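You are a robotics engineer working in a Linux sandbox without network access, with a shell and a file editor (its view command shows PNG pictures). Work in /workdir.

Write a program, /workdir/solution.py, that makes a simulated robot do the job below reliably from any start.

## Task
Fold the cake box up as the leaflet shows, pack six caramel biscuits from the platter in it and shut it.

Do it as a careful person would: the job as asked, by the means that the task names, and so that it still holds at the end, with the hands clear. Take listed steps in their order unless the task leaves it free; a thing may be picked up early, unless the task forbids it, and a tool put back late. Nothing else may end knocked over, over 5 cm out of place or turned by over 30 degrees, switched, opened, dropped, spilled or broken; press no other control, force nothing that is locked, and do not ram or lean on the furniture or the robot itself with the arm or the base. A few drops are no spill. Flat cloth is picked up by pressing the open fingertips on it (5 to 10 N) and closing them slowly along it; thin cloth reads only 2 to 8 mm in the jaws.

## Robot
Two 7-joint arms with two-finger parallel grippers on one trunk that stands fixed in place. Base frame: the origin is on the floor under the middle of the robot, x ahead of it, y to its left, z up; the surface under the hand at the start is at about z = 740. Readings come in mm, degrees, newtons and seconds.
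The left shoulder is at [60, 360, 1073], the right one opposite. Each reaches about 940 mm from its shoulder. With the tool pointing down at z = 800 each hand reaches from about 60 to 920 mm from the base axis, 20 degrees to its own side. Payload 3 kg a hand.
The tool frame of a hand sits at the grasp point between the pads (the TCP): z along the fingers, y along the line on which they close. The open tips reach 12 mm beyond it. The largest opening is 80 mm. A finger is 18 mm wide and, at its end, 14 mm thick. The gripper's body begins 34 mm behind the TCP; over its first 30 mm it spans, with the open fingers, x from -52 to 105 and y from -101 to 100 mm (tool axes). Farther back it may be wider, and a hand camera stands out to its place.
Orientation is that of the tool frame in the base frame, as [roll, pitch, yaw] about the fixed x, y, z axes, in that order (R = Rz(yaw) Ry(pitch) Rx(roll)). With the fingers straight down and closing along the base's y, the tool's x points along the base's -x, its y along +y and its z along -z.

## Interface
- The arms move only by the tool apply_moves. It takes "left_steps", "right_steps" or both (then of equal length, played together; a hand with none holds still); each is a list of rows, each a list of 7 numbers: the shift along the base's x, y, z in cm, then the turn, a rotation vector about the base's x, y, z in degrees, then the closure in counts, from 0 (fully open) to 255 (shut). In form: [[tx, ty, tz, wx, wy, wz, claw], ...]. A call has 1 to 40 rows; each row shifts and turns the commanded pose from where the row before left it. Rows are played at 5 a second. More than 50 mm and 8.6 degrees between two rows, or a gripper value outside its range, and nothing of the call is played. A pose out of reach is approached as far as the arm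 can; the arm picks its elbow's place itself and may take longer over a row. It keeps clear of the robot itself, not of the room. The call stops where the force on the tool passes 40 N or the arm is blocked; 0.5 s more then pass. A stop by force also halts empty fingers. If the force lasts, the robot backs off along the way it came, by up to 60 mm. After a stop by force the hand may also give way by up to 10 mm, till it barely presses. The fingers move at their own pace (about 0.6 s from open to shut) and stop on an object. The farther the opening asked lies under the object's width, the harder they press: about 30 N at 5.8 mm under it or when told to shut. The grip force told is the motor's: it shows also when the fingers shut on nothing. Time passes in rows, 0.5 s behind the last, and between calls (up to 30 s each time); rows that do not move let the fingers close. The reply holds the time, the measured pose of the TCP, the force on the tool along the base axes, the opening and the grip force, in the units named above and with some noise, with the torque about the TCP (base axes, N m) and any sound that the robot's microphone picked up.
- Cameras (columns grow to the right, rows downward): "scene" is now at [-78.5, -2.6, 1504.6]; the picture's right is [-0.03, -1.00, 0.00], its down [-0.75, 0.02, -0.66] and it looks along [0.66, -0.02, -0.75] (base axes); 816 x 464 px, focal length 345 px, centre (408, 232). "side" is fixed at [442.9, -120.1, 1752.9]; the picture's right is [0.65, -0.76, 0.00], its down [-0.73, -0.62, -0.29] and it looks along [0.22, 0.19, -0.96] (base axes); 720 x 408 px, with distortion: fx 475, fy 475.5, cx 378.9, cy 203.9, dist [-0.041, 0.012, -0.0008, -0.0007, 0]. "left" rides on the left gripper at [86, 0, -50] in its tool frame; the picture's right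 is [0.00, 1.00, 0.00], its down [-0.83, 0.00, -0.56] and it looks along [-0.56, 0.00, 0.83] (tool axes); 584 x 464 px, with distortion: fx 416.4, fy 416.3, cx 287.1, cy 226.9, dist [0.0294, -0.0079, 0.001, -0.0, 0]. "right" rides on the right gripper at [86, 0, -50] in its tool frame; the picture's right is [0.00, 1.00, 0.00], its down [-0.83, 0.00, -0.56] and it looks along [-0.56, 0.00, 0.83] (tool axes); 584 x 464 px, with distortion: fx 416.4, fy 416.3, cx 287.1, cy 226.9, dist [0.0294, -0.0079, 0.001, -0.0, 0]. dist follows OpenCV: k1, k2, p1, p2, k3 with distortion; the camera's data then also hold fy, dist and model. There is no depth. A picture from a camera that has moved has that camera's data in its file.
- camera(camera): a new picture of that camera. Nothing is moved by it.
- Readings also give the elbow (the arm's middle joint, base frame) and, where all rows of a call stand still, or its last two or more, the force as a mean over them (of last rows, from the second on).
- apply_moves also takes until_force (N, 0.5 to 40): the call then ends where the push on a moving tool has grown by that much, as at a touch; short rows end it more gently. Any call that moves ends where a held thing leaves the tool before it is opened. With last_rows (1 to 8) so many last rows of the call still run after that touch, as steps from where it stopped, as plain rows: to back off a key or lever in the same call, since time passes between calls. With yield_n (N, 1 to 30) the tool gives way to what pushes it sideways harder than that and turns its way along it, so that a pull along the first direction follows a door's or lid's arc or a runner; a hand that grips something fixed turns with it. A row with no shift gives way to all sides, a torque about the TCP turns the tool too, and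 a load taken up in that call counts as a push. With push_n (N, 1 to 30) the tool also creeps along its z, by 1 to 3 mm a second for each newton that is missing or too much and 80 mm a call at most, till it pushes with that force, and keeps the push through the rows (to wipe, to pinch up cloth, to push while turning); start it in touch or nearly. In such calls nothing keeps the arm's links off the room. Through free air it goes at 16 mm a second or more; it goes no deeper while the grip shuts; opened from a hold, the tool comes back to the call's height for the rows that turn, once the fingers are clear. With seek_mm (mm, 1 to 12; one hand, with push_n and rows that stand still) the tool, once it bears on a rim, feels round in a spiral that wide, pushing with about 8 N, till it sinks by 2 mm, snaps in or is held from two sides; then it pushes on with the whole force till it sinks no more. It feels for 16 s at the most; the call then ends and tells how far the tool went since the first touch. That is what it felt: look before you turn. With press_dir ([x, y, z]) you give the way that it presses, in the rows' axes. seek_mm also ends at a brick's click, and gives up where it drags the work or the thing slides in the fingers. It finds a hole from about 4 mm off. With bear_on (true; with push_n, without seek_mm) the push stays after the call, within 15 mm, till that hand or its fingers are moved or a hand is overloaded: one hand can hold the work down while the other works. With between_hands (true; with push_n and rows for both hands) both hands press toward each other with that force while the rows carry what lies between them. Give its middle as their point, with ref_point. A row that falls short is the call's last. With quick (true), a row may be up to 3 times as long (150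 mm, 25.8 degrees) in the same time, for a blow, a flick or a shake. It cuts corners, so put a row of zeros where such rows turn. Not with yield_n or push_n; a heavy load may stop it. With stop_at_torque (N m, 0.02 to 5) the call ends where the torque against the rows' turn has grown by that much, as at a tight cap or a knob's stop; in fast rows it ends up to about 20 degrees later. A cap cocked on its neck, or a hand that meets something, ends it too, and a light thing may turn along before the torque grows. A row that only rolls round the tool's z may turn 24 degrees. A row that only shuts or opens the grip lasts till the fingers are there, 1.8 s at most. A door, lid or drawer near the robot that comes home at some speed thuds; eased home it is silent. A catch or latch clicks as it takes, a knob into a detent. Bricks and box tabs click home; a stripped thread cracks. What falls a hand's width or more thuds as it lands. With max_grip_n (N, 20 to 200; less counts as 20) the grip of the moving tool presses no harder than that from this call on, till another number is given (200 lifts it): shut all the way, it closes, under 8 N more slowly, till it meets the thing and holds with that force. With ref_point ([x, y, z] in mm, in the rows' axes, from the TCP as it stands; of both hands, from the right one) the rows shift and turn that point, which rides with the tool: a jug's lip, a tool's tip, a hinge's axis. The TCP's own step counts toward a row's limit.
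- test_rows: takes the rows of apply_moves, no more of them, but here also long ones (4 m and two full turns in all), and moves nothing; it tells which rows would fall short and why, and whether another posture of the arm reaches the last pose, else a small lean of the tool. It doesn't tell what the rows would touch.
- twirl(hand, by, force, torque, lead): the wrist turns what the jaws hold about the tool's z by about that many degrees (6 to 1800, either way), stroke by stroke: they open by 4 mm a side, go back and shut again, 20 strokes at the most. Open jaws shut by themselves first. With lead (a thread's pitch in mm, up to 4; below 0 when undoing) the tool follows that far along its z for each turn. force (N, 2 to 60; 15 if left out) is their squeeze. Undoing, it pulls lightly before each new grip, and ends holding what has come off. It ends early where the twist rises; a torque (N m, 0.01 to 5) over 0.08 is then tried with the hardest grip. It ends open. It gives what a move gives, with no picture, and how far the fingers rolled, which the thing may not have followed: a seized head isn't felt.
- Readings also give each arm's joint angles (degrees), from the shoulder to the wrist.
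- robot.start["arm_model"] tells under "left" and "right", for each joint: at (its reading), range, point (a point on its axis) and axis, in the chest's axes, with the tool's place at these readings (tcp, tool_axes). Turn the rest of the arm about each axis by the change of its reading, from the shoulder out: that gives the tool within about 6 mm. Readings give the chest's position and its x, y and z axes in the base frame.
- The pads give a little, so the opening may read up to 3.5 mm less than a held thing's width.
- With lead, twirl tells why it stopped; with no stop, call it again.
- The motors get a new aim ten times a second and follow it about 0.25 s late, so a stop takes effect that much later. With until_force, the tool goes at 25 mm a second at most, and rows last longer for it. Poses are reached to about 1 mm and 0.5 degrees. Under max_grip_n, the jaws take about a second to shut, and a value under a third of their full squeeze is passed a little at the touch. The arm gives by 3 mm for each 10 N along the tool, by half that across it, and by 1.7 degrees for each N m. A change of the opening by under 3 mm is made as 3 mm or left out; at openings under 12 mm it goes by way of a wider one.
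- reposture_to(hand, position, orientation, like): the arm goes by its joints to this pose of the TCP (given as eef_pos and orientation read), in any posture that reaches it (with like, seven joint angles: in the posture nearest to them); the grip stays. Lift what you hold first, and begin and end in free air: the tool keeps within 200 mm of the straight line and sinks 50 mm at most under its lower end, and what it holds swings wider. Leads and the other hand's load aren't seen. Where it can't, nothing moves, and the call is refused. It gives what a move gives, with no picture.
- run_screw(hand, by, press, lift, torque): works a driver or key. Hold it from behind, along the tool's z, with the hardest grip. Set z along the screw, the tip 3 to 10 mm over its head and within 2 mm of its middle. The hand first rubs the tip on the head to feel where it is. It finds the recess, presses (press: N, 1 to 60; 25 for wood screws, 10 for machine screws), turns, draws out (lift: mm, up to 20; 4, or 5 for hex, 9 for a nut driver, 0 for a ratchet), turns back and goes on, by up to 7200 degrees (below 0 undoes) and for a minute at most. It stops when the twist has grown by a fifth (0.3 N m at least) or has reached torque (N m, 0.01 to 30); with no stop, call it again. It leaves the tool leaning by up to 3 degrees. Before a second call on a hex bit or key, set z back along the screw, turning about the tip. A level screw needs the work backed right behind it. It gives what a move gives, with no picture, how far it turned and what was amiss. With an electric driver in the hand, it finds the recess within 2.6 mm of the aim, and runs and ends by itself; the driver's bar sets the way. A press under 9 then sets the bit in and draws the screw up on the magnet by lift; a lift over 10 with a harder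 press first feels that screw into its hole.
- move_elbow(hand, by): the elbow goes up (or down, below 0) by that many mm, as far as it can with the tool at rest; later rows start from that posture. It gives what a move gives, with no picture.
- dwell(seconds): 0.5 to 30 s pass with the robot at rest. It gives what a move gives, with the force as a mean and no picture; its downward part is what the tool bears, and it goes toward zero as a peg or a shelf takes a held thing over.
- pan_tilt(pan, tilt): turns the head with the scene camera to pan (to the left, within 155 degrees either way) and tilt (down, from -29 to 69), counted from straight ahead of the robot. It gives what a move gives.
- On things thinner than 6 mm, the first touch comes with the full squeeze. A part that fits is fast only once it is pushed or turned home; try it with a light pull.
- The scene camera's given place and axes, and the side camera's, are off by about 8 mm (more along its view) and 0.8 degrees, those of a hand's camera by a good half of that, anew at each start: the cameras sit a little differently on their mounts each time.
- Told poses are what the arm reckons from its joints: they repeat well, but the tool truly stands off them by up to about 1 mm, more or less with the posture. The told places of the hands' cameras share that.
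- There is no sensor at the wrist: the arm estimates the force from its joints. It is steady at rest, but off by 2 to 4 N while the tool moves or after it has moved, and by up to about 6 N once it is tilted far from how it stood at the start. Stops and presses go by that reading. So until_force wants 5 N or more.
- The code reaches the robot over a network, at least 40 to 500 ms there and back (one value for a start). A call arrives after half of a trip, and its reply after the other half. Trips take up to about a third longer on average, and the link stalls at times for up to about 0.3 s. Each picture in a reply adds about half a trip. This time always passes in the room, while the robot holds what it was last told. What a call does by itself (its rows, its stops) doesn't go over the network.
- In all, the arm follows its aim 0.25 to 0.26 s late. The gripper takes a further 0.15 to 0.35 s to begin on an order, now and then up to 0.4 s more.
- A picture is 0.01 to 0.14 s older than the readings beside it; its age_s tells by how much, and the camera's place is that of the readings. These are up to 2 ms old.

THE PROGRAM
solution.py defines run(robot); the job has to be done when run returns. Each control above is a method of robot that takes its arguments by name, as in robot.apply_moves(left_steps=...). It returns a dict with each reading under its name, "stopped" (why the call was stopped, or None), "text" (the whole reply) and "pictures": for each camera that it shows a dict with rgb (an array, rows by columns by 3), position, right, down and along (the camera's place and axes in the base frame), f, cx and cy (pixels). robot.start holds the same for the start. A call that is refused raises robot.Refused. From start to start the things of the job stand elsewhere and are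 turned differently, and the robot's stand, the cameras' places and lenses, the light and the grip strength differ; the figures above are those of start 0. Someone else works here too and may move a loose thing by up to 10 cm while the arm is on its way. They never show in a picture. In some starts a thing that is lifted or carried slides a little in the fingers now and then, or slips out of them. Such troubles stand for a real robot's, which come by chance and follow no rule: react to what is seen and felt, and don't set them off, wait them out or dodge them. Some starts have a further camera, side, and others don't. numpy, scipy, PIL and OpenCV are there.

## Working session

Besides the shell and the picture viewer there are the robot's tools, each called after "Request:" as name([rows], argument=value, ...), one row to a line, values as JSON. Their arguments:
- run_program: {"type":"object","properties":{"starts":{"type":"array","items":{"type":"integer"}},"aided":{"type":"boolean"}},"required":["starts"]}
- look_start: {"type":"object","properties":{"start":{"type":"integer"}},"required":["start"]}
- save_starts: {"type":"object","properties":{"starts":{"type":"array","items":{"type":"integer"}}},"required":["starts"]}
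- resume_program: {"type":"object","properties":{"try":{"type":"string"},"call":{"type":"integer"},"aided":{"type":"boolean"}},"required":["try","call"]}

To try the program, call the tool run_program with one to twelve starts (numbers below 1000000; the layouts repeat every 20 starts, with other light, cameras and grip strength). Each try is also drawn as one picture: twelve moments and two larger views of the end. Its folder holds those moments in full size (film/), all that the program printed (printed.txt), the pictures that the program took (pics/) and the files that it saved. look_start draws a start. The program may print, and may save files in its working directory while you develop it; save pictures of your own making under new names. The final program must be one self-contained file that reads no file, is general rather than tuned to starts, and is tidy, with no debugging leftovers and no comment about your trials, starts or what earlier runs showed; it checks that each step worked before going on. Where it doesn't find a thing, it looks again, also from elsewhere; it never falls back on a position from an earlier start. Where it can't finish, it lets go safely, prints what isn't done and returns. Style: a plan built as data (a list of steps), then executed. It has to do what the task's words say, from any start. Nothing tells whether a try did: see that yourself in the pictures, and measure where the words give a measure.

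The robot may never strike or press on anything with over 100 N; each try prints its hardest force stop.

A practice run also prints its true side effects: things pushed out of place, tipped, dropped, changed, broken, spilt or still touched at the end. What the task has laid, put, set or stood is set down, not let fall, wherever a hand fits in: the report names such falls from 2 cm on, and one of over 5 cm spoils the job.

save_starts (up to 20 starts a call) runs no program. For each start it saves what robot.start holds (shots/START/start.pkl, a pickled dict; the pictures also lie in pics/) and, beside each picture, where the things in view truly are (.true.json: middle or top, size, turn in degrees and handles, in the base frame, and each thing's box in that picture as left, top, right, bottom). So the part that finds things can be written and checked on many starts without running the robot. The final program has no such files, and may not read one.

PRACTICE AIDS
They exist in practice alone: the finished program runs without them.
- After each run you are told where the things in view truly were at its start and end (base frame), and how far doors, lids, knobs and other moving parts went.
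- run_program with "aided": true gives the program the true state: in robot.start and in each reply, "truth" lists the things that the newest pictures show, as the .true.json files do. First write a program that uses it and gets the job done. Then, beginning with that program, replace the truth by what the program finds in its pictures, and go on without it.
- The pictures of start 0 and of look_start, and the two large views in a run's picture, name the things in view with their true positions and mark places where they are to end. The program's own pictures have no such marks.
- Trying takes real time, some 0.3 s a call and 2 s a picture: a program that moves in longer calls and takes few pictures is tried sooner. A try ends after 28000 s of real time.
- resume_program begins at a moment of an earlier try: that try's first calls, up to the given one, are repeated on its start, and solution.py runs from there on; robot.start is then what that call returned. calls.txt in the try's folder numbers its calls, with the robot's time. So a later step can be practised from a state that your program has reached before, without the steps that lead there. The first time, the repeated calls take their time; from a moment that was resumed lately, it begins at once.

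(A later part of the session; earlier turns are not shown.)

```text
truly, at the end (base frame, mm): cake box middle [536.0, 183.0, 741.0], turned 15.0 degrees; caramel biscuit middle [553.0, 245.0, 753.0], turned -53.0 degrees; caramel biscuit middle [488.0, 227.0, 753.0], turned -93.0 degrees; caramel biscuit middle [566.0, 198.0, 753.0], turned 28.0 degrees; caramel biscuit middle [501.0, 178.0, 753.0], turned -13.0 degrees; caramel biscuit middle [581.0, 147.0, 753.0], turned 107.0 degrees; caramel biscuit middle [516.0, 130.0, 753.0], turned 67.0 degrees; cake box wall top middle [560.0, 95.0, 791.0], turned to 88.4 degrees (shut 90.0, open 0.0); cake box left front ear middle [502.0, 79.0, 766.0], turned to 89.6 degrees (shut 90.0, open 0.0); cake box front wall middle [561.0, 92.0, 766.0], turned to 89.4 degrees (shut 90.0, open 0.0); cake box lid flap middle [558.0, 103.0, 769.0], turned to 86.7 degrees (shut 90.0, open 0.0); cake box inner wall middle [559.0, 99.0, 767.0], turned to 90.8 degrees (shut 90.0, open 0.0); cake box lid middle [534.0, 190.0, 790.0], turned to 93.0 degrees (shut 90.0, open 0.0); cake box right front ear middle [618.0, 111.0, 766.0], turned to 89.6 degrees (shut 90.0, open 0.0); cake box left lid wing middle [455.0, 165.0, 771.0], turned to 96.4 degrees (shut 90.0, open 0.0); cake box left side middle [449.0, 159.0, 766.0], turned to 89.9 degrees (shut 90.0, open 0.0)
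truly, parts that move: cake box front wall turns from 90 (shut) to 0 (open) degrees: -0 at the start, -0 to 90.8 on the way, 89.4 at the end; cake box left front ear turns from 90 (shut) to 0 (open) degrees: -0 at the start, -9.6 to 149.3 on the way, 89.6 at the end; cake box wall top turns from 90 (shut) to 0 (open) degrees: -0 at the start, -0.2 to 97.6 on the way, 88.4 at the end; cake box inner wall turns from 90 (shut) to 0 (open) degrees: 0 at the start, 0 to 109.3 on the way, 90.8 at the end; cake box left side turns from 90 (shut) to 0 (open) degrees: 0 at the start, 0 to 139.2 on the way, 89.9 at the end; cake box right front ear turns from 90 (shut) to 0 (open) degrees: -0 at the start, -9 to 150 on the way, 89.6 at the end; cake box right side turns from 90 (shut) to 0 (open) degrees: 0 at the start, 0 to 138.9 on the way, 89.8 at the end; cake box back wall turns from 90 (shut) to 0 (open) degrees: -0 at the start, -0.7 to 90.5 on the way, 87.5 at the end
The box is folded, packed with six biscuits and shut.

start 314: the program ran to its end; ended at 1229 s after 657 calls; force stops 0; side effects: none; picture: runs/097_start314/film.png
truly, at the start (base frame, mm): cake box middle [613.0, 144.0, 741.0], turned -11.0 degrees; caramel biscuit middle [730.0, -178.0, 758.0], turned 59.0 degrees; cake box inside top [613.0, 146.0, 743.0], turned -11.0 degrees; caramel biscuit middle [715.0, -252.0, 758.0], turned 99.0 degrees; caramel biscuit middle [639.0, -237.0, 758.0], turned 19.0 degrees; caramel biscuit middle [562.0, -223.0, 758.0], turned -61.0 degrees; caramel biscuit middle [577.0, -148.0, 758.0], turned -101.0 degrees; caramel biscuit middle [653.0, -163.0, 758.0], turned -21.0 degrees; red t-shirt middle [776.0, -407.0, 772.0], its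 own corners (two of the hem, then the upper outer ends) [[758.0, -416.0, 761.0], [779.0, -422.0, 741.0], [795.0, -347.0, 741.0], [800.0, -512.0, 747.0]], the middle of its top edge [838.0, -411.0, 741.0], 19% lying open; platter middle [646.0, -200.0, 744.0], turned -101.0 degrees; cake box back wall middle [635.0, 261.0, 741.0], turned to -0.0 degrees (shut 90.0, open 0.0); cake box right back ear middle [747.0, 239.0, 741.0], turned to 0.0 degrees (shut 90.0, open 0.0); cake box right side middle [725.0, 122.0, 741.0], turned to 0.0 degrees (shut 90.0, open 0.0); cake box left back ear middle [523.0, 282.0, 741.0], turned to 0.0 degrees (shut 90.0, open 0.0); cake box left side middle [501.0, 165.0, 741.0], turned to 0.0 degrees (shut 90.0, open 0.0); cake box lid middle [657.0, 373.0, 741.0], turned to 0.0 degrees (shut 90.0, open 0.0)
truly, at the end (base frame, mm): cake box middle [534.0, 181.0, 741.0], turned 14.0 degrees; caramel biscuit middle [553.0, 241.0, 753.0], turned -11.0 degrees; cake box inside top [533.0, 183.0, 743.0], turned 14.0 degrees; caramel biscuit middle [486.0, 226.0, 753.0], turned 69.0 degrees; caramel biscuit middle [566.0, 194.0, 753.0], turned 27.0 degrees; caramel biscuit middle [497.0, 177.0, 753.0], turned 149.0 degrees; caramel biscuit middle [578.0, 145.0, 753.0], turned 108.0 degrees; caramel biscuit middle [511.0, 128.0, 753.0], turned -172.0 degrees; cake box wall top middle [557.0, 92.0, 791.0], turned to 88.6 degrees (shut 90.0, open 0.0); cake box left front ear middle [498.0, 78.0, 766.0], turned to 89.6 degrees (shut 90.0, open 0.0); cake box lid flap middle [555.0, 100.0, 770.0], turned to 87.1 degrees (shut 90.0, open 0.0); cake box front wall middle [557.0, 89.0, 766.0], turned to 89.4 degrees (shut 90.0, open 0.0); cake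 box inner wall middle [556.0, 96.0, 767.0], turned to 90.6 degrees (shut 90.0, open 0.0); cake box right front ear middle [615.0, 107.0, 766.0], turned to 89.6 degrees (shut 90.0, open 0.0); cake box lid middle [532.0, 188.0, 790.0], turned to 92.6 degrees (shut 90.0, open 0.0); cake box left lid wing middle [453.0, 164.0, 771.0], turned to 96.0 degrees (shut 90.0, open 0.0)
truly, parts that move: cake box back wall turns from 90 (shut) to 0 (open) degrees: -0 at the start, -0.1 to 90.5 on the way, 87.4 at the end; cake box right back ear turns from 90 (shut) to 0 (open) degrees: 0 at the start, -7.8 to 147.2 on the way, 89.4 at the end; cake box right side turns from 90 (shut) to 0 (open) degrees: 0 at the start, 0 to 138.3 on the way, 89.9 at the end; cake box left back ear turns from 90 (shut) to 0 (open) degrees: 0 at the start, -7.2 to 150.3 on the way, 89.4 at the end; cake box left side turns from 90 (shut) to 0 (open) degrees: 0 at the start, 0 to 138.1 on the way, 90 at the end; cake box lid turns from 90 (shut) to 0 (open) degrees: 0 at the start, -2.7 to 92.6 on the way, 92.6 at the end; cake box front wall turns from 90 (shut) to 0 (open) degrees: -0 at the start, -0.2 to 90.6 on the way, 89.4 at the end; cake box right lid wing turns from 90 (shut) to 0 (open) degrees: 0 at the start, 0 to 166 on the way, 97.1 at the end
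The box is folded, packed with six biscuits and shut.

start 315: the program ran to its end; ended at 1259 s after 642 calls; force stops 0; side effects: none; picture: runs/097_start315/film.png
truly, at the start (base frame, mm): cake box middle [552.0, 169.0, 741.0], turned 6.0 degrees; caramel biscuit middle [667.0, -202.0, 758.0], turned 50.0 degrees; cake box inside top [552.0, 171.0, 743.0], turned 6.0 degrees; caramel biscuit middle [494.0, -220.0, 758.0], turned -70.0 degrees; caramel biscuit middle [641.0, -273.0, 758.0], turned 90.0 degrees; caramel biscuit middle [520.0, -149.0, 758.0], turned -110.0 degrees; caramel biscuit middle [593.0, -175.0, 758.0], turned -30.0 degrees; caramel biscuit middle [568.0, -247.0, 758.0], turned 10.0 degrees; cake box right side middle [666.0, 182.0, 741.0], turned to 0.0 degrees (shut 90.0, open 0.0); cake box right front ear middle [678.0, 62.0, 741.0], turned to -0.0 degrees (shut 90.0, open 0.0); cake box front wall middle [565.0, 51.0, 741.0], turned to -0.0 degrees (shut 90.0, open 0.0); cake box right back ear middle [652.0, 300.0, 741.0], turned to 0.0 degrees (shut 90.0, open 0.0); cake box back wall middle [539.0, 288.0, 741.0], turned to -0.0 degrees (shut 90.0, open 0.0); cake box wall top middle [568.0, 23.0, 741.0], turned to -0.0 degrees (shut 90.0, open 0.0); cake box inner wall middle [571.0, -4.0, 741.0], turned to 0.0 degrees (shut 90.0, open 0.0); platter middle [581.0, -211.0, 744.0], turned -110.0 degrees
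truly, at the end (base frame, mm): cake box middle [536.0, 184.0, 741.0], turned 16.0 degrees; caramel biscuit middle [553.0, 247.0, 753.0], turned -18.0 degrees; cake box inside top [535.0, 185.0, 743.0], turned 16.0 degrees; caramel biscuit middle [487.0, 229.0, 753.0], turned 60.0 degrees; caramel biscuit middle [567.0, 198.0, 753.0], turned 21.0 degrees; caramel biscuit middle [501.0, 180.0, 753.0], turned 140.0 degrees; caramel biscuit middle [582.0, 148.0, 753.0], turned 100.0 degrees; caramel biscuit middle [514.0, 130.0, 753.0], turned -179.0 degrees; cake box wall top middle [560.0, 96.0, 791.0], turned to 88.3 degrees (shut 90.0, open 0.0); cake box left front ear middle [502.0, 80.0, 766.0], turned to 89.6 degrees (shut 90.0, open 0.0); cake box lid flap middle [558.0, 104.0, 771.0], turned to 87.1 degrees (shut 90.0, open 0.0); cake box front wall middle [561.0, 93.0, 766.0], turned to 89.4 degrees (shut 90.0, open 0.0); cake box inner wall middle [559.0, 99.0, 767.0], turned to 90.9 degrees (shut 90.0, open 0.0); cake box lid middle [534.0, 191.0, 791.0], turned to 92.5 degrees (shut 90.0, open 0.0); cake box right front ear middle [618.0, 112.0, 766.0], turned to 89.6 degrees (shut 90.0, open 0.0); cake box left lid wing middle [455.0, 165.0, 771.0], turned to 96.4 degrees (shut 90.0, open 0.0)
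truly, parts that move: cake box right side turns from 90 (shut) to 0 (open) degrees: 0 at the start, 0 to 138.9 on the way, 89.8 at the end; cake box right front ear turns from 90 (shut) to 0 (open) degrees: -0 at the start, -0.8 to 148.4 on the way, 89.6 at the end; cake box front wall turns from 90 (shut) to 0 (open) degrees: -0 at the start, -0.2 to 90.7 on the way, 89.4 at the end; cake box right back ear turns from 90 (shut) to 0 (open) degrees: 0 at the start, -9.1 to 149.6 on the way, 89.4 at the end; cake box back wall turns from 90 (shut) to 0 (open) degrees: -0 at the start, -0.1 to 90.5 on the way, 87.4 at the end; cake box wall top turns from 90 (shut) to 0 (open) degrees: -0 at the start, -0.1 to 97.5 on the way, 88.3 at the end; cake box inner wall turns from 90 (shut) to 0 (open) degrees: 0 at the start, 0 to 108.8 on the way, 90.9 at the end; cake box left side turns from 90 (shut) to 0 (open) degrees: 0 at the start, 0 to 139.5 on the way, 90.2 at the end
The box is folded, packed with six biscuits and shut.

start 318: the program ran to its end; ended at 1550 s after 685 calls; force stops 2, the hardest at 40 N; side effects: none; picture: runs/097_start318/film.png
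truly, at the start (base frame, mm): cake box middle [553.0, 56.0, 741.0], turned 8.0 degrees; caramel biscuit middle [710.0, -262.0, 758.0], turned -167.0 degrees; cake box inside top [553.0, 57.0, 743.0], turned 8.0 degrees; caramel biscuit middle [635.0, -239.0, 758.0], turned -87.0 degrees; caramel biscuit middle [763.0, -357.0, 758.0], turned 73.0 degrees; caramel biscuit middle [613.0, -312.0, 758.0], turned -127.0 degrees; caramel biscuit middle [785.0, -284.0, 758.0], turned 113.0 degrees; caramel biscuit middle [688.0, -334.0, 758.0], turned 153.0 degrees; cake box left side middle [440.0, 39.0, 741.0], turned to 0.0 degrees (shut 90.0, open 0.0); cake box left back ear middle [423.0, 156.0, 741.0], turned to 0.0 degrees (shut 90.0, open 0.0); cake box left front ear middle [458.0, -80.0, 741.0], turned to -0.0 degrees (shut 90.0, open 0.0); cake box back wall middle [535.0, 174.0, 741.0], turned to -0.0 degrees (shut 90.0, open 0.0); cake box front wall middle [571.0, -62.0, 741.0], turned to -0.0 degrees (shut 90.0, open 0.0); cake box wall top middle [575.0, -90.0, 741.0], turned to -0.0 degrees (shut 90.0, open 0.0); cake box right side middle [666.0, 73.0, 741.0], turned to 0.0 degrees (shut 90.0, open 0.0); cake box inner wall middle [579.0, -117.0, 741.0], turned to 0.0 degrees (shut 90.0, open 0.0)
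truly, at the end (base frame, mm): cake box middle [538.0, 184.0, 741.0], turned 16.0 degrees; caramel biscuit middle [555.0, 246.0, 753.0], turned 0.0 degrees; cake box inside top [537.0, 186.0, 743.0], turned 16.0 degrees; caramel biscuit middle [488.0, 228.0, 753.0], turned -76.0 degrees; caramel biscuit middle [569.0, 195.0, 753.0], turned -36.0 degrees; caramel biscuit middle [503.0, 182.0, 753.0], turned -156.0 degrees; caramel biscuit middle [584.0, 148.0, 753.0], turned -116.0 degrees; caramel biscuit middle [519.0, 130.0, 753.0], turned 164.0 degrees; cake box inner wall middle [568.0, 79.0, 790.0], turned to 63.0 degrees (shut 90.0, open 0.0); cake box wall top middle [574.0, 58.0, 777.0], turned to 52.7 degrees (shut 90.0, open 0.0); cake box left front ear middle [505.0, 78.0, 766.0], turned to 85.5 degrees (shut 90.0, open 0.0); cake box lid flap middle [561.0, 101.0, 770.0], turned to 80.1 degrees (shut 90.0, open 0.0); cake box front wall middle [569.0, 75.0, 758.0], turned to 40.5 degrees (shut 90.0, open 0.0); cake box lid middle [536.0, 191.0, 790.0], turned to 91.8 degrees (shut 90.0, open 0.0); cake box right front ear middle [622.0, 111.0, 766.0], turned to 85.5 degrees (shut 90.0, open 0.0); cake box left lid wing middle [457.0, 164.0, 771.0], turned to 95.6 degrees (shut 90.0, open 0.0)
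truly, parts that move: cake box left side turns from 90 (shut) to 0 (open) degrees: 0 at the start, 0 to 138 on the way, 89.2 at the end; cake box left back ear turns from 90 (shut) to 0 (open) degrees: 0 at the start, -7.1 to 151.2 on the way, 90.6 at the end; cake box left front ear turns from 90 (shut) to 0 (open) degrees: -0 at the start, -7.1 to 148.8 on the way, 85.5 at the end; cake box back wall turns from 90 (shut) to 0 (open) degrees: -0 at the start, -0.3 to 90.6 on the way, 88.3 at the end; cake box front wall turns from 90 (shut) to 0 (open) degrees: -0 at the start, -0 to 90.6 on the way, 40.5 at the end; cake box wall top turns from 90 (shut) to 0 (open) degrees: -0 at the start, -0.2 to 97.8 on the way, 52.7 at the end; cake box right side turns from 90 (shut) to 0 (open) degrees: 0 at the start, 0 to 138.6 on the way, 89.2 at the end; cake box inner wall turns from 90 (shut) to 0 (open) degrees: 0 at the start, 0 to 109.1 on the way, 63 at the end
lock the front wall: a move was stopped: stopped in row 7 (right hand): the force on the tool passed its limit at 40 N (the readings are from after the stop); the commanded pose is now the measured one
crease the back wall: a move was stopped: stopped in row 3 (right hand): the force on the tool passed its limit at 40 N (the readings are from after the stop); the commanded pose is now the measured one
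pack biscuit 1: the biscuit is not where it was seen
The box is folded, packed with six biscuits and shut.

start 319: the program ran to its end; ended at 1394 s after 671 calls; force stops 0; side effects: none; picture: runs/097_start319/film.png
truly, at the start (base frame, mm): cake box middle [625.0, 243.0, 741.0], turned 4.0 degrees; caramel biscuit middle [679.0, -56.0, 758.0], turned 78.0 degrees; cake box inside top [625.0, 244.0, 743.0], turned 4.0 degrees; caramel biscuit middle [601.0, -66.0, 758.0], turned -2.0 degrees; caramel biscuit middle [689.0, -131.0, 758.0], turned 118.0 degrees; caramel biscuit middle [534.0, -152.0, 758.0], turned -42.0 degrees; caramel biscuit middle [524.0, -76.0, 758.0], turned -82.0 degrees; caramel biscuit middle [611.0, -141.0, 758.0], turned 38.0 degrees; cake box front wall middle [634.0, 124.0, 741.0], turned to -0.0 degrees (shut 90.0, open 0.0); cake box wall top middle [636.0, 96.0, 741.0], turned to -0.0 degrees (shut 90.0, open 0.0); cake box right side middle [739.0, 251.0, 741.0], turned to 0.0 degrees (shut 90.0, open 0.0); cake box right front ear middle [748.0, 131.0, 741.0], turned to -0.0 degrees (shut 90.0, open 0.0); cake box inner wall middle [638.0, 68.0, 741.0], turned to 0.0 degrees (shut 90.0, open 0.0); cake box left side middle [511.0, 234.0, 741.0], turned to 0.0 degrees (shut 90.0, open 0.0); cake box left front ear middle [520.0, 114.0, 741.0], turned to -0.0 degrees (shut 90.0, open 0.0); cake box back wall middle [616.0, 362.0, 741.0], turned to -0.0 degrees (shut 90.0, open 0.0)
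truly, at the end (base frame, mm): cake box middle [536.0, 183.0, 741.0], turned 15.0 degrees; caramel biscuit middle [555.0, 246.0, 753.0], turned 2.0 degrees; cake box inside top [536.0, 185.0, 743.0], turned 15.0 degrees; caramel biscuit middle [489.0, 227.0, 753.0], turned 88.0 degrees; caramel biscuit middle [568.0, 197.0, 753.0], turned 167.0 degrees; caramel biscuit middle [502.0, 179.0, 753.0], turned 47.0 degrees; caramel biscuit middle [582.0, 150.0, 753.0], turned 128.0 degrees; caramel biscuit middle [515.0, 131.0, 753.0], turned -165.0 degrees; cake box wall top middle [560.0, 95.0, 791.0], turned to 88.5 degrees (shut 90.0, open 0.0); cake box left front ear middle [502.0, 79.0, 766.0], turned to 89.6 degrees (shut 90.0, open 0.0); cake box front wall middle [561.0, 91.0, 766.0], turned to 89.4 degrees (shut 90.0, open 0.0); cake box lid flap middle [558.0, 103.0, 768.0], turned to 86.5 degrees (shut 90.0, open 0.0); cake box inner wall middle [559.0, 98.0, 767.0], turned to 90.7 degrees (shut 90.0, open 0.0); cake box right front ear middle [618.0, 110.0, 766.0], turned to 89.6 degrees (shut 90.0, open 0.0); cake box lid middle [535.0, 190.0, 789.0], turned to 93.2 degrees (shut 90.0, open 0.0); cake box left lid wing middle [455.0, 165.0, 770.0], turned to 94.7 degrees (shut 90.0, open 0.0)
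truly, parts that move: cake box front wall turns from 90 (shut) to 0 (open) degrees: -0 at the start, -0 to 90.8 on the way, 89.4 at the end; cake box wall top turns from 90 (shut) to 0 (open) degrees: -0 at the start, -0.1 to 97.5 on the way, 88.5 at the end; cake box right side turns from 90 (shut) to 0 (open) degrees: 0 at the start, 0 to 136.6 on the way, 89.8 at the end; cake box right front ear turns from 90 (shut) to 0 (open) degrees: -0 at the start, -4.4 to 148.2 on the way, 89.6 at the end; cake box inner wall turns from 90 (shut) to 0 (open) degrees: 0 at the start, 0 to 109.2 on the way, 90.7 at the end; cake box left side turns from 90 (shut) to 0 (open) degrees: 0 at the start, 0 to 139.1 on the way, 90 at the end; cake box left front ear turns from 90 (shut) to 0 (open) degrees: -0 at the start, -9.4 to 150.9 on the way, 89.6 at the end; cake box back wall turns from 90 (shut) to 0 (open) degrees: -0 at the start, -0.6 to 90.5 on the way, 87.5 at the end
pack biscuit 6: the biscuit is not where it was seen
The box is folded, packed with six biscuits and shut.
```

```bash
cd /workdir; ls; ls runs | tail -30; cat src/5_plan*
```

```text
__pycache__
dev
pics
runs
shots
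solution.py
src
start0
v
086_start136
087_start200
087_start201
087_start202
087_start203
087_start204
087_start205
087_start216
087_start217
088_start203
089_start203
090_start203
091_start203
092_start203
093_start203
094_start203
095_start203
096_start203
097_start306
097_start307
097_start308
097_start309
097_start310
097_start311
097_start312
097_start313
097_start314
097_start315
097_start318
097_start319
# --------------------------------------------------------------------------
# The plan
# --------------------------------------------------------------------------

# Stations are where the box has to lie; x counts from the table's near edge.
Station = namedtuple("Station", "x y yaw slack_x slack_y slack_yaw")
SIDE_OUT = Station(63, 238, 0, 3.5, 10, 2.2)    # the near side overhangs the edge
INLAND = Station(118, 238, 0, 10, 12, 4)        # both hands reach their ears
LID_OUT = Station(245, 230, 90, 5, 12, 2.5)     # the lid's end overhangs the edge
CORNER_OUT = Station(90, 175, 15, 5, 10, 2)     # a corner of the lid overhangs it


class Step(namedtuple("Step", "label station action arguments folds packed gape", defaults=((), {}, 0, 360))):
    """A step has worked once the pictures show its `folds`, so many biscuits `packed` and no wider a `gape` of the lid.

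    A fold is given by its least and its usual angle; one that ends up hidden has no least."""

    @property
    def usual(self):
        return {name: usual for name, (_, usual) in self.folds.items()}

    @property
    def least(self):
        return {name: least for name, (least, _) in self.folds.items() if least}


UPRIGHT = (72, 88)
SHUT = {"back wall": (78, 88), "lid": (70, 92), "tuck flap": (None, 88)}
PLAN = [
    Step("loosen the far side", SIDE_OUT, lever_far_side, (), {"far side": (16, 22)}),
    Step("crease the near side", SIDE_OUT, fold_side, (NEAR, 80, 0), {"near side": (27, 36)}),
    Step("crease the far side", SIDE_OUT, fold_side, (FAR, 80, 0), {"far side": (29, 36)}),
    Step("stand the far side", SIDE_OUT, fold_side, (FAR, 157, 20), {"far side": (70, 82)}),
    Step("stand the near side", SIDE_OUT, fold_side, (NEAR, 157, 20), {"near side": (70, 82)}),
    Step("turn the front ears in", INLAND, fold_ears, (FRONT,), {"near front ear": UPRIGHT, "far front ear": UPRIGHT}),
    Step("turn the back ears in", INLAND, fold_ears, (BACK,), {"near back ear": UPRIGHT, "far back ear": UPRIGHT}),
    Step("square the near side", INLAND, square_near_side),
    Step("lift the front wall", SIDE_OUT, lift_front_wall, (), {"front wall": (22, 31)}),
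    Step("lock the front wall", SIDE_OUT, lock_front_wall, (),
         {"front wall": (80, 90), "wall top": (None, 86), "inner wall": (None, 93)}),
    Step("crease the back wall", CORNER_OUT, crease_back_wall),
    Step("crease the tuck flap", LID_OUT, fold_lid_flap, (EY, 105, 0), {"tuck flap": (38, 53)}),
    Step("stand the near wing", LID_OUT, fold_lid_flap, (-EX, 172, 5), {"near wing": (86, 96)}),
    Step("stand the far wing", LID_OUT, fold_lid_flap, (EX, 172, 5), {"far wing": (86, 96)}),
    *[Step(f"pack biscuit {count}", CORNER_OUT, pack, packed=count) for count in range(1, len(SPOTS) + 1)],
    Step("tuck the lid in", None, shut_lid, (CORNER_OUT,), SHUT, gape=12),
    Step("press the lid home", None, press_lid, (), SHUT, gape=4.5),
    Step("slide the box clear of the edge", None, push_inland, (45,)),
]
TRIES = 7


class Job:
    def __init__(self, robot):
        self.hands = Hands(robot)
        self.eyes = Eyes(robot, self.hands)
        self.vacant = np.zeros(2)   # a place that a biscuit has been taken from
        self.failed_grips = []      # turns of the hand at which the next biscuit could not be taken

    @property
    def folds(self):
        return self.eyes.box.folds

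    def approach(self, elbows=None, **poses):
        """Fly hands over some poses, see that the box is still in its place, and come down."""
        for hand, pose in poses.items():
            self.hands.fly(hand, pose, (elbows or {}).get(hand, 25))
        self.eyes.confirm(poses)
        self.hands.go(**poses)

    def bring(self, station):
        table = self.eyes.table
        goal = Place(*table.world((station.x, station.y, 0))[:2], table.yaw + station.yaw)
        for _ in range(5):
            if (np.abs(vec(*self.hands.frame) - goal) <= station[3:]).all():
                return
            (carry if self.folds["far side"] > 65 else drag)(self, goal)
            self.eyes.survey()
        raise Trouble("the box could not be brought to its place")

    def shows(self, step):
        return (all(self.folds[name] >= least for name, least in step.least.items())
                and len(self.eyes.packed) >= step.packed and self.eyes.box.gape <= step.gape)

    def recover(self, step):
        """Get clear of the work and see how things stand."""
        self.hands.back_off()
        if self.eyes.table is None:
            self.eyes.calibrate()
            return
        self.hands.park()
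        try:
            self.eyes.survey(step.usual, step.least)
        except Trouble:
            self.eyes.seek()
            self.eyes.survey(step.usual, step.least)

    def carry_out(self, step):
        lost = self.eyes.table is None
        for _ in range(TRIES):
            try:
                if lost:
                    self.recover(step)
                    lost = False
                if not (step.folds or step.packed) or not self.shows(step):
                    if step.station:
                        self.bring(step.station)
                    step.action(self, *step.arguments)
                self.eyes.survey(step.usual, step.least)
                if self.shows(step):
                    return
                print(f"{step.label}: the pictures do not show it done")
            except Trouble as trouble:
                print(f"{step.label}: {trouble}")
                lost = True
        raise Trouble(f"{TRIES} tries to {step.label} failed")


def run(robot):
    job = Job(robot)
    for index, step in enumerate(PLAN):
        try:
            job.carry_out(step)
        except Trouble as trouble:
            job.hands.back_off()
            print(f"Stopped: {trouble}. Not done: {', '.join(later.label for later in PLAN[index:])}.")
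            return
    print("The box is folded, packed with six biscuits and shut.")
```

```bash
cd /workdir; cat src/4_steps*
```

```text
# --------------------------------------------------------------------------
# Moving the box
# --------------------------------------------------------------------------

def drag(job, goal):
    """Slide the blank over the table, under one hand at each end."""
    hands = job.hands
    pins = {"left": standing(0, 250, CARD, aim(0, (20 if hands.frame.x < 540 else -12) * EX)),
            "right": standing(0, -179, CARD, aim(90, 12 * EY))}
    job.approach(**{hand: shift(pin, 9 * EZ) for hand, pin in pins.items()})
    start = hands.frame
    hands.go(pace=4, **{hand: hands.pressing(hand, pin, 3.5) for hand, pin in pins.items()})
    hands.carry(HANDS, [start.toward(goal, share) for share in np.linspace(0, 1.08, 7)[1:]], pace=8)
    hands.go(**{hand: shift(hands.here(hand), 100 * EZ) for hand in HANDS})


def pinch_side(job, hand, side, y, lean=15, height=20):
    """Take a side wall between the pads, which also stands it upright."""
    toward = OUTWARD[hand]
    job.approach(**{hand: at((side * SIDE, y, height), aim(-90 * toward, lean * toward * EY), 44)})
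    job.hands.jaws(hand, 0)
    if not 1.5 < job.hands.width(hand) < 6:
        raise Trouble("the side wall is not between the pads")


def let_go(hands, hand, opening=30):
    hands.jaws(hand, opening)
    hands.go(**{hand: shift(hands.here(hand), -90 * hands.here(hand).axes[:, 2])})


def carry(job, goal):
    """Move the tray by its far side wall, just clear of the table."""
    hands = job.hands
    pinch_side(job, "left", FAR, 30, lean=10)
    start = hands.frame
    hands.go(left=shift(hands.here("left"), 3 * EZ))
    hands.carry(["left"], [start.toward(goal, share) for share in np.linspace(0, 1, 13)[1:]])
    hands.go(left=shift(hands.here("left"), -4 * EZ))
    let_go(hands, "left")


def push_inland(job, way):
    """Slide the shut box from the table's edge, with two fingertips on its near side."""
    start = at((-SIDE - 20, 0, 22), aim(0), 60)
    job.approach(right=start)
    job.hands.go(pace=5, right=shift(start, (way + 10) * EX))
    job.hands.go(pace=20, right=[shift(start, (way - 10) * EX), shift(start, (way - 10) * EX + 80 * EZ)])
    job.hands.frame = Place(*job.hands.frame.world(way * EX)[:2], job.hands.frame.yaw)


# --------------------------------------------------------------------------
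# Folding
# --------------------------------------------------------------------------

def pusher(out, lean, aside=np.zeros(3)):
    """Tool axes for pushing a flap that points `out`: leant that way, jaws along the crease."""
    return aim(bearing(out), aside, lean * out)


def sweep(hinge, out, angle, axes, length, floor=None):
    """The pose of a shut hand that has pushed a flap up to an angle from beneath."""
    normal, along = EZ * cos(angle) - out * sin(angle), out * cos(angle) + EZ * sin(angle)
    root, finger, corners = vec(*hinge) - CARD / 2 * normal, axes[:, 2], tip_corners(axes, 0)
    if finger @ normal < 0:     # the flap's edge rides on the side of the fingers
        tip = root + length * along + 12 * finger - FINGER_HALF * np.sign(axes[2, 0]) * axes[:, 0]
    else:                       # their tips bear on its face
        tip = root + (length - 12) * along - normal * (corners @ normal).max()
    if floor is not None:
        tip += finger * max(0, floor - tip[2] - corners[:, 2].min()) / finger[2]
    return at(tip, axes)


def lever_far_side(job):
    """Pin the far side to the table and tip the rest up about its crease."""
    hands = job.hands
    pin = standing(106, 60, CARD, aim(180, 20 * EX))

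    def hook(angle):
        point = (SIDE - 213 * cos(angle), -65, 213 * sin(angle))
        return at(point, aim(180, -(45 + max(0, angle) / 3) * EX), spot=(FINGER_HALF, 0))

    def yielding(angle):
        if angle > 35:
            return hands.pressing("left", pin, ramp(angle, [35, 50], [1.5, 6]))
        return shift(hands.pressing("left", pin, 1.5), 25 * math.tan(math.radians(35 - max(angle, 0))) * EZ)

    job.approach(left=shift(pin, 9 * EZ), right=shift(hook(-4), -35 * EX))
    hands.go(pace=5, left=hands.pressing("left", pin, 6), right=hook(-4))
    hands.go(rest=8, right=[hook(angle) for angle in range(-4, 61, 4)])
    angles = np.linspace(60, -4, 17)
    hands.go(left=[yielding(angle) for angle in angles], right=[hook(angle) for angle in angles])
    hands.go(left=shift(hands.here("left"), 60 * EZ), right=shift(hook(-4), -35 * EX))


def fold_side(job, side, top, dwell):
    """Hold the base down and sweep a side wall up to `top` degrees."""
    hands = job.hands
    first = min(36, job.folds["near side"]) - 12 if side == NEAR else min(36, job.folds["far side"]) - 3
    holder, worker = HANDS if side == NEAR else HANDS[::-1]
    out, apart, over = side * EX, -side * EY, top > 90
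    pin = standing(*(40 * apart - 40 * over * out)[:2], CARD, aim(bearing(out), 12 * apart))
    axes = pusher(out, 45 if side == NEAR else 40, -10 * over * apart)

    def arc(angle):
        return sweep(SIDE * out - 40 * apart + HINGE * EZ, out, angle, axes, 48.1, None if side == NEAR else 1.5)

    job.approach(**{worker: shift(arc(first), 25 * out), holder: shift(pin, 9 * EZ)})
    hands.press(holder, pin, 18)
    hands.go(pace=8, **{worker: arc(first)})
    hands.go(rest=4, **{worker: [arc(angle) for angle in np.linspace(first, top, round((top - first) / 6))]})
    hands.wait(dwell)
    clear = shift(arc(0.42 * top), 15 * out)
    hands.go(**{worker: [arc(angle) for angle in np.linspace(top, 0.42 * top, 8)] + [clear]})
    hands.go(**{worker: shift(clear, 60 * EZ), holder: shift(hands.here(holder), 90 * EZ)})


def fold_ears(job, end):
    """Hold the blank down at its other end and turn both ears of one end in."""
    hands = job.hands
    holder, worker = HANDS if end == FRONT else HANDS[::-1]
    pin = standing(0, 158, CARD, aim(0, 12 * EX), 80) if end == FRONT else standing(0, -150, CARD, aim(0, 12 * EX), 60)

    def turned(side, angle):
        along, normal = vec(-side * sin(angle), end * cos(angle), 0), vec(side * cos(angle), end * sin(angle), 0)
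        axes = aim(-end * (90 + side * ramp(angle, [35, 90], [55, 0])), ramp(angle, [60, 100], [4, 0]) * normal)
        finger = np.sign(axes[:, 1] @ (along if angle < 90 else -side * EX))
        edge = -np.sign(axes[:, 0] @ (normal if angle < 90 else end * EY))
        point = vec(side * 91, end * 91, 13) + 34 * along + CARD / 2 * normal
        return at(point, axes, 64, (FINGER_HALF * edge, 32 * finger))

    job.approach(**{holder: shift(pin, 9 * EZ)})
    hands.press(holder, pin, 16)
    for side in (FAR, NEAR):
        beside = shift(turned(side, 0), 22 * side * EX)
        hands.fly(worker, beside)
        hands.go(**{worker: [beside] + [turned(side, angle) for angle in np.linspace(0, 150, 21)]})
        hands.wait(8)
        back = [turned(side, angle) for angle in np.linspace(150, 100, 7)]
        hands.go(**{worker: back + [shift(back[-1], 60 * EZ)]})


def hold_tray(job):
    """Hold the tray down by its far side wall."""
    pinch_side(job, "left", FAR, 55)
    job.hands.go(left=shift(job.hands.here("left"), -2 * EZ))


def square_near_side(job):
    pinch_side(job, "right", NEAR, -45)
    job.hands.wait(3)
    let_go(job.hands, "right")


def lift_front_wall(job):
    """Hook under the corner of the front wall that overhangs the table's edge."""
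    hands = job.hands

    def hook(angle):
        point = (-77, -WALL - 82 * cos(angle), 82 * sin(angle) - 8)
        return at(point, aim(180, -45 * EX), spot=(FINGER_HALF, -FINGER))

    hold_tray(job)
    hands.reach("right", shift(hook(-4), -30 * EX))
    hands.go(pace=8, right=hook(-4))
    hands.go(rest=5, right=[hook(angle) for angle in np.linspace(-4, 70, 13)])
    clear = shift(hook(24), -30 * EX)
    hands.go(right=[hook(angle) for angle in np.linspace(70, 24, 7)] + [clear, shift(clear, 80 * EZ)])
    let_go(hands, "left")


def astride(y, z, opening):
    """The right hand's pose with one finger on each side of the front wall."""
    return at((-10, y, z), aim(0), opening)


def roll_front_wall(hands, first):
    """With the back of one finger, stand the front wall up and roll the inner wall over the ears."""
    outer_face = (0, 18 + FINGER)

    def rising(angle):
        axes = aim(0, -25 * EY)
        along, outside = vec(0, -cos(angle), sin(angle)), vec(0, -sin(angle), -cos(angle))
        edge = vec(-10, -WALL, HINGE) + 104 * along + CARD / 2 * outside
        return at(edge + 12 * (axes[:, 2] if angle < 65 else -along), axes, 36, outer_face)

    def rolling(angle):
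        axes = aim(0, -ramp(angle, [20, 90], [25, 0]) * EY)
        along, outside = vec(0, sin(angle), cos(angle)), vec(0, -cos(angle), sin(angle))
        point = vec(-10, -WALL, 50.3) + 43 * along + outside * (CARD / 2 + max(0, FINGER * (axes[:, 1] @ outside)))
        return at(point, axes, 36, outer_face)

    hands.reach("right", shift(rising(first), -15 * EY))
    hands.go(rest=2, right=[rising(angle) for angle in np.linspace(first, 90, 10)])
    hands.go(rest=2, right=[rolling(angle) for angle in np.linspace(0, 90, 13)])


def catch_front_wall(hands):
    """Stand up a rolled wall that has sprung back: one finger bears on it while the other rides over it."""
    outside, upright = (at((-10, y, 31), aim(0, -35 * EY), opening, (0, -opening / 2))
                        for y, opening in ((-172, 52), (-WALL - CARD / 2, 40)))
    hands.reach("right", outside)
    hands.go(pace=8, rest=2, right=upright)


def lock_front_wall(job):
    """Pinch the front wall and the inner wall together, and bear down on them till the tabs click home."""
    hands = job.hands
    hold_tray(job)
    if job.folds["wall top"] < 20:
        roll_front_wall(hands, job.folds["front wall"] - 5)
    else:
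        catch_front_wall(hands)
    job.eyes.expect({"front wall": 51, "wall top": 52, "inner wall": 58})
    hands.clicks = 0
    hands.go(pace=5, rest=2, right=[astride(-83.5, 30, 36), astride(-85, 9, 36)])
    for _ in range(4):
        hands.go(pace=5, rest=2, right=astride(-90.5, 9, 0))
        for _ in range(10):
            if hands.width("right") > 10:
                hands.wait(1.5)
        hands.go(pace=2, rest=2, right=[astride(-94, 3, 0), astride(-95, 2, 13), astride(-97, -2.5, 13)])
        hands.go(pace=5, right=astride(-90.5, 9, 13))
        if hands.clicks >= 2:
            break
    hands.go(pace=5, rest=2, right=astride(-90.5, 12, 30))
    if hands.clicks:
        hands.press("right", astride(-90.5, 6, 30), 25)     # the palm seats the tabs fully
    hands.go(right=[astride(-90.5, 62, 30), astride(-150, 102, 30)])
    let_go(hands, "left")
    if hands.clicks < 2:
        raise Trouble("the tabs did not click")


def behind_lid(angle, length, lean, height=HINGE):
    """The left hand's pose for pushing the lid up about a crease at the back, at some height."""
    axes = aim(-90, ramp(angle, [0, 20], [-12, 0]) * EX, ramp(angle, [0, 20], [40, lean]) * EY)
    return sweep((-40, WALL, height), EY, angle, axes, length)


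def get_under_lid(job, under):
    """Hold the tray by its near side and put the left hand under the lid's overhanging corner."""
    pinch_side(job, "right", NEAR, -58, lean=28, height=35)
    job.hands.reach("left", shift(under, 40 * EY))
    job.hands.go(pace=8, left=under)


def crease_back_wall(job):
    """Raise the back wall with the lid, then lay it back to get at the lid's flaps."""
    hands, axes = job.hands, aim(-90, 15 * EX)
    arc = [behind_lid(angle, 267, ramp(angle, [40, 80], [50, 25])) for angle in np.linspace(0, 100, 21)]
    get_under_lid(job, behind_lid(-1.5, 267, 50))
    hands.go(left=arc)
    hands.wait(3)
    clear = shift(arc[3], 45 * EY)
    hands.go(left=arc[:2:-1] + [clear, standing(0, 380, 220, axes), standing(40, 180, 220, axes)])
    hands.go(left=[standing(40, WALL + 90 * cos(angle), CARD + 90 * sin(angle), axes) for angle in (60, 45, 30, 15, 4)])
    hands.press("left", standing(40, WALL + 90, CARD, axes), 15)
    hands.wait(10)
    hands.go(pace=20, left=standing(40, 180, 100, axes))
    let_go(hands, "right")


def fold_lid_flap(job, out, top, dwell):
    """Hold the lid down and sweep a wing or the tuck flap, where it overhangs the table."""
    hands = job.hands
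    side = out[0]
    holder, worker = HANDS[::-1] if side == FAR else HANDS
    if side:
        hinge, axes, elbow = (side * LID_SIDE, 280, HINGE), pusher(out, 35), 50
        pin = standing(-22 * side, 198, CARD, aim(bearing(out), -3 * EY, -16 * out))
    else:
        hinge, axes, elbow = (-35, LID_END, HINGE), pusher(out, 40, -15 * EX), 25
        pin = standing(35, 198, CARD, aim(90, 10 * EX))

    def arc(angle):
        return sweep(hinge, out, angle, axes, 40)

    beside = shift(arc(-8), 16 * out)
    job.approach({worker: elbow, holder: 40}, **{worker: shift(beside, 100 * EZ), holder: shift(pin, 9 * EZ)})
    hands.press(holder, pin, 24)
    hands.go(**{worker: beside})
    hands.go(pace=8, **{worker: arc(-8)})
    hands.go(rest=4, **{worker: [arc(angle) for angle in np.linspace(-8, top, 28)]})
    hands.wait(dwell)
    hands.go(**{worker: [arc(angle) for angle in np.linspace(top, 80, 12)] + [shift(arc(80), 10 * out + 60 * EZ)]})
    hands.go(**{holder: shift(hands.here(holder), 90 * EZ)})


# --------------------------------------------------------------------------
# Packing and shutting
# --------------------------------------------------------------------------

HOVER = 72.0            # height of the fingertips that takes a biscuit well over the walls
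ASTRIDE = 56.0          # opening for coming down round a biscuit
SPINS = np.arange(-45, 151, 7.5)    # turns of the hand that its wrist joins up
BACKSTOP = at((20, WALL + CARD / 2, 44), aim(-90, 28 * EY), 80, (-FINGER_HALF, 0))  # the left hand behind the back wall


def best_view(box, biscuit):
    """The least turn of the hand at which its camera sees a biscuit past the walls."""
    def merit(spin):
        eye = box.place.world(vec(*biscuit.middle[:2], HOVER + 62) + 86 * aim(spin)[:, 0])
        return (box.depth(eye, box.place.world(biscuit.middle + RIM * EZ + 20 * CIRCLE)) > 0).mean() - abs(spin) / 1000

    return max(SPINS, key=merit)


def best_grip(biscuit, others, view, failed):
    """A turn of the hand at which its fingers have room and meet a biscuit's rim level; the nearest to `view`."""
    def merit(spin):
        corners = biscuit.middle + tip_corners(aim(spin), ASTRIDE)
        from_walls = np.sign(beyond_walls(biscuit.middle)) * (beyond_walls(corners) - 4) - 12
        room = min(8, *from_walls, *(distances(corners, others) - BISCUIT / 2))
        uneven = BISCUIT / 2 * sin(abs(biscuit.tilt @ aim(spin)[:, 0]))
        repeats = sum(abs(sin(spin - other)) < 0.3 for other in failed)
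        return room - 2 * max(0, uneven - 4) - 15 * repeats - abs(spin - view) / 100

    return max(SPINS, key=merit)


def take_biscuit(job, biscuit):
    """Centre the open fingers over a biscuit, turn them clear of its neighbours and take it lightly by its rim."""
    hands, view = job.hands, best_view(job.eyes.box, biscuit)
    hands.fly("right", at(biscuit.middle, aim(view), ASTRIDE))
    for _ in range(5):
        guess = biscuit.middle
        hands.go(right=at((*guess[:2], HOVER), aim(view), ASTRIDE))
        biscuit, others = job.eyes.biscuit_below(guess)
        if math.dist(biscuit.middle[:2], guess[:2]) < 4:
            break
    else:
        raise Trouble("the hand could not be centred over the biscuit")
    spin = best_grip(biscuit, others, view, job.failed_grips)
    job.failed_grips.append(spin)
    hands.go(right=[at((*biscuit.middle[:2], HOVER - 8), aim(step), ASTRIDE) for step in ((view + spin) / 2, spin)])
    hands.feel("right", at(biscuit.middle - 5 * EZ, aim(spin), ASTRIDE))
    for opening in BISCUIT + vec(6.7, 3.6, 0.5, -2.6):
        hands.jaws("right", opening, grip=20)
        if hands.grip("right") > 3.5:
            job.failed_grips.clear()
            return biscuit, spin
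    raise Trouble("no biscuit is between the pads")


def free_spot(eyes, taken):
    """The first spot with room on it. Those filled before come last: the taken biscuit may have hidden another."""
    lying = np.vstack([eyes.packed, eyes.strays])
    room = np.minimum(distances(SPOTS, lying[distances(lying, taken[None]) > 20]), BISCUIT + 1)
    doubt = (distances(SPOTS, eyes.filled) < 7) * (20 - distances(SPOTS, taken[None]) / 20)
    return SPOTS[(room - doubt).argmax()]


def put_biscuit(hands, biscuit, spin, point, axes):
    """Carry the held biscuit over the walls, bring the fingertips down to a point and let go."""
    way = np.linspace((*biscuit.middle[:2], spin), (*point[:2], 90), 13)
    heights = np.interp(np.abs(beyond_walls(way) - 5), [50, 90], [HOVER, 48]) + sag(biscuit.tilt)
    pinch = hands.here("right").opening
    path = [at((x, y, height), aim(spin), pinch) for (x, y, spin), height in zip(way, heights)]
    hands.go(pace=20, laden=True, right=path[:1] + path + [at(point + 26 * EZ, axes, pinch)])
    hands.feel("right", at(point, axes, pinch))
    hands.jaws("right", 53)
    hands.go(pace=20, grip=200, right=at(point - 70 * axes[:, 2], axes, 53))


def pack(job):
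    """Set the next biscuit down on a free spot. One that stands on its edge is only tipped over, where another lay."""
    hands, eyes = job.hands, job.eyes
    biscuit, spin = take_biscuit(job, eyes.next_biscuit())
    job.vacant, eyes.mislaid = max(job.vacant, biscuit.middle[:2], key=beyond_walls), True
    if np.linalg.norm(biscuit.tilt) < 60:
        spot = vec(*free_spot(eyes, biscuit.middle), CARD + 5 + sag(biscuit.tilt))
        put_biscuit(hands, biscuit, spin, spot, aim(90))
        eyes.filled = np.vstack([eyes.filled, spot])
    else:
        lean = -15 if 0 < biscuit.tilt @ aim(spin)[:, 1] < 76 else 45
        put_biscuit(hands, biscuit, spin, vec(*job.vacant, PLATTER + 15), aim(90, lean * EY))
    eyes.mislaid = False


def on_lid(gape, lean=8):
    """The right hand's pose with one fingertip on the lid near its front."""
    point = (45, -47, HEIGHT + CARD / 2 + 142 * sin(gape) + max(0, FINGER * sin(lean)))
    return at(point, aim(180, lean * EY), 44, (0, -22))


def lower_lid(hands, gape):
    hands.go(rest=2, right=[on_lid(angle) for angle in np.linspace(gape, -0.4, 8)])
    hands.wait(5)
    hands.go(pace=15, right=shift(hands.here("right"), 100 * EZ))


def press_lid(job):
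    job.approach(right=on_lid(job.eyes.box.gape + 4))
    lower_lid(job.hands, job.eyes.box.gape)


def tucking(gape, fold):
    """The right hand's pose with one finger on the lid and the other on the tuck flap."""
    along, normal = vec(0, -cos(gape), sin(gape)), vec(0, sin(gape), cos(gape))
    behind, below = ramp(fold, [40, 100], [24, 35]), ramp(fold, [40, 70], [26, 18])
    crease = vec(45, WALL, HEIGHT) + LID * along
    upper = crease - behind * along + CARD / 2 * normal
    lower = (crease + below * (along * cos(fold) - normal * sin(fold))
             + CARD / 2 * (normal * cos(fold) + along * sin(fold)))
    span = upper - lower
    return at((upper + lower) / 2, aim(180, bearing((span[1], -span[2])) * EY), np.linalg.norm(span))


def take_lid(hands):
    hands.fly("right", shift(tucking(24, 40), vec(0, -90, 60)))
    hands.go(right=[shift(tucking(24, 40), vec(0, -20, 25)), shift(tucking(24, 40), 6 * EZ)])
    hands.go(pace=5, right=tucking(20, 40))


def swing_lid(job):
    """Swing the lid over with the left hand, pass it to the right one, and back up the back wall."""
    hands = job.hands

    def rising(angle):
        return behind_lid(angle, ramp(angle, [42, 60, 75, 90], [228, 205, 190, 130]), 50)

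    def leaning(angle):
        return behind_lid(angle, 81, ramp(angle, [110, 150], [50, 32]), HEIGHT)

    first = np.clip(job.folds["back wall"] - 10, -1.5, 70)
    get_under_lid(job, rising(first))
    hands.go(pace=20, left=[rising(angle) for angle in np.linspace(first, 90, 19)])
    job.eyes.expect({"back wall": 57, "lid": 27})
    hands.go(left=[leaning(angle) for angle in range(95, 131, 5)])
    hands.jaws("right", 24)
    hands.go(right=[shift(hands.here("right"), vec(0, -18, 32)), shift(hands.here("right"), vec(0, -170, 90))])
    hands.go(left=[leaning(angle) for angle in np.linspace(135, 156, 5)])
    take_lid(hands)
    hands.go(left=[shift(hands.here("left"), vec(0, 40, 30)), shift(BACKSTOP, vec(0, 25, 40)),
                   shift(BACKSTOP, 12 * EY)])
    hands.go(pace=4, left=BACKSTOP)


def catch_lid(job):
    """Bring down a lid that has sprung up. The back wall is stood up first, or the wings would land on the ears."""
    hands = job.hands
    stop = at((0, -WALL - CARD / 2, 28), aim(90, -40 * EY), 80, (-FINGER_HALF, 0))
    pin = at((20, WALL + 1, HEIGHT + 1), aim(-90, 28 * EY), 80)
    job.approach(right=shift(stop, -15 * EY), left=shift(BACKSTOP, vec(0, 50, -4)))
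    hands.go(pace=4, right=stop)
    hands.go(pace=4, left=[shift(BACKSTOP, 20 * EY), shift(BACKSTOP, vec(0, 1, 6)), shift(pin, EZ)])
    hands.press("left", pin, 16)
    hands.go(right=shift(stop, vec(0, -70, 40)))
    take_lid(hands)


def shut_lid(job, station):
    """Bring the lid over the tray, tuck its flap in behind the front wall and press it down."""
    hands = job.hands
    if job.folds["lid"] < 15:
        job.bring(station)
    (swing_lid if job.folds["lid"] < 42 else catch_lid)(job)
    hands.go(rest=2, right=[tucking(20, fold) for fold in np.linspace(40, 120, 9)])
    hands.go(rest=1, right=[tucking(gape, 120) for gape in np.linspace(20, 9.5, 7)])
    job.eyes.expect({"back wall": 55, "lid": 55})
    hands.go(pace=5, right=on_lid(9.5, -8))
    hands.go(left=shift(BACKSTOP, vec(0, 90, 90)))
    hands.go(pace=5, right=on_lid(9.5))
    lower_lid(hands, 9.5)
```

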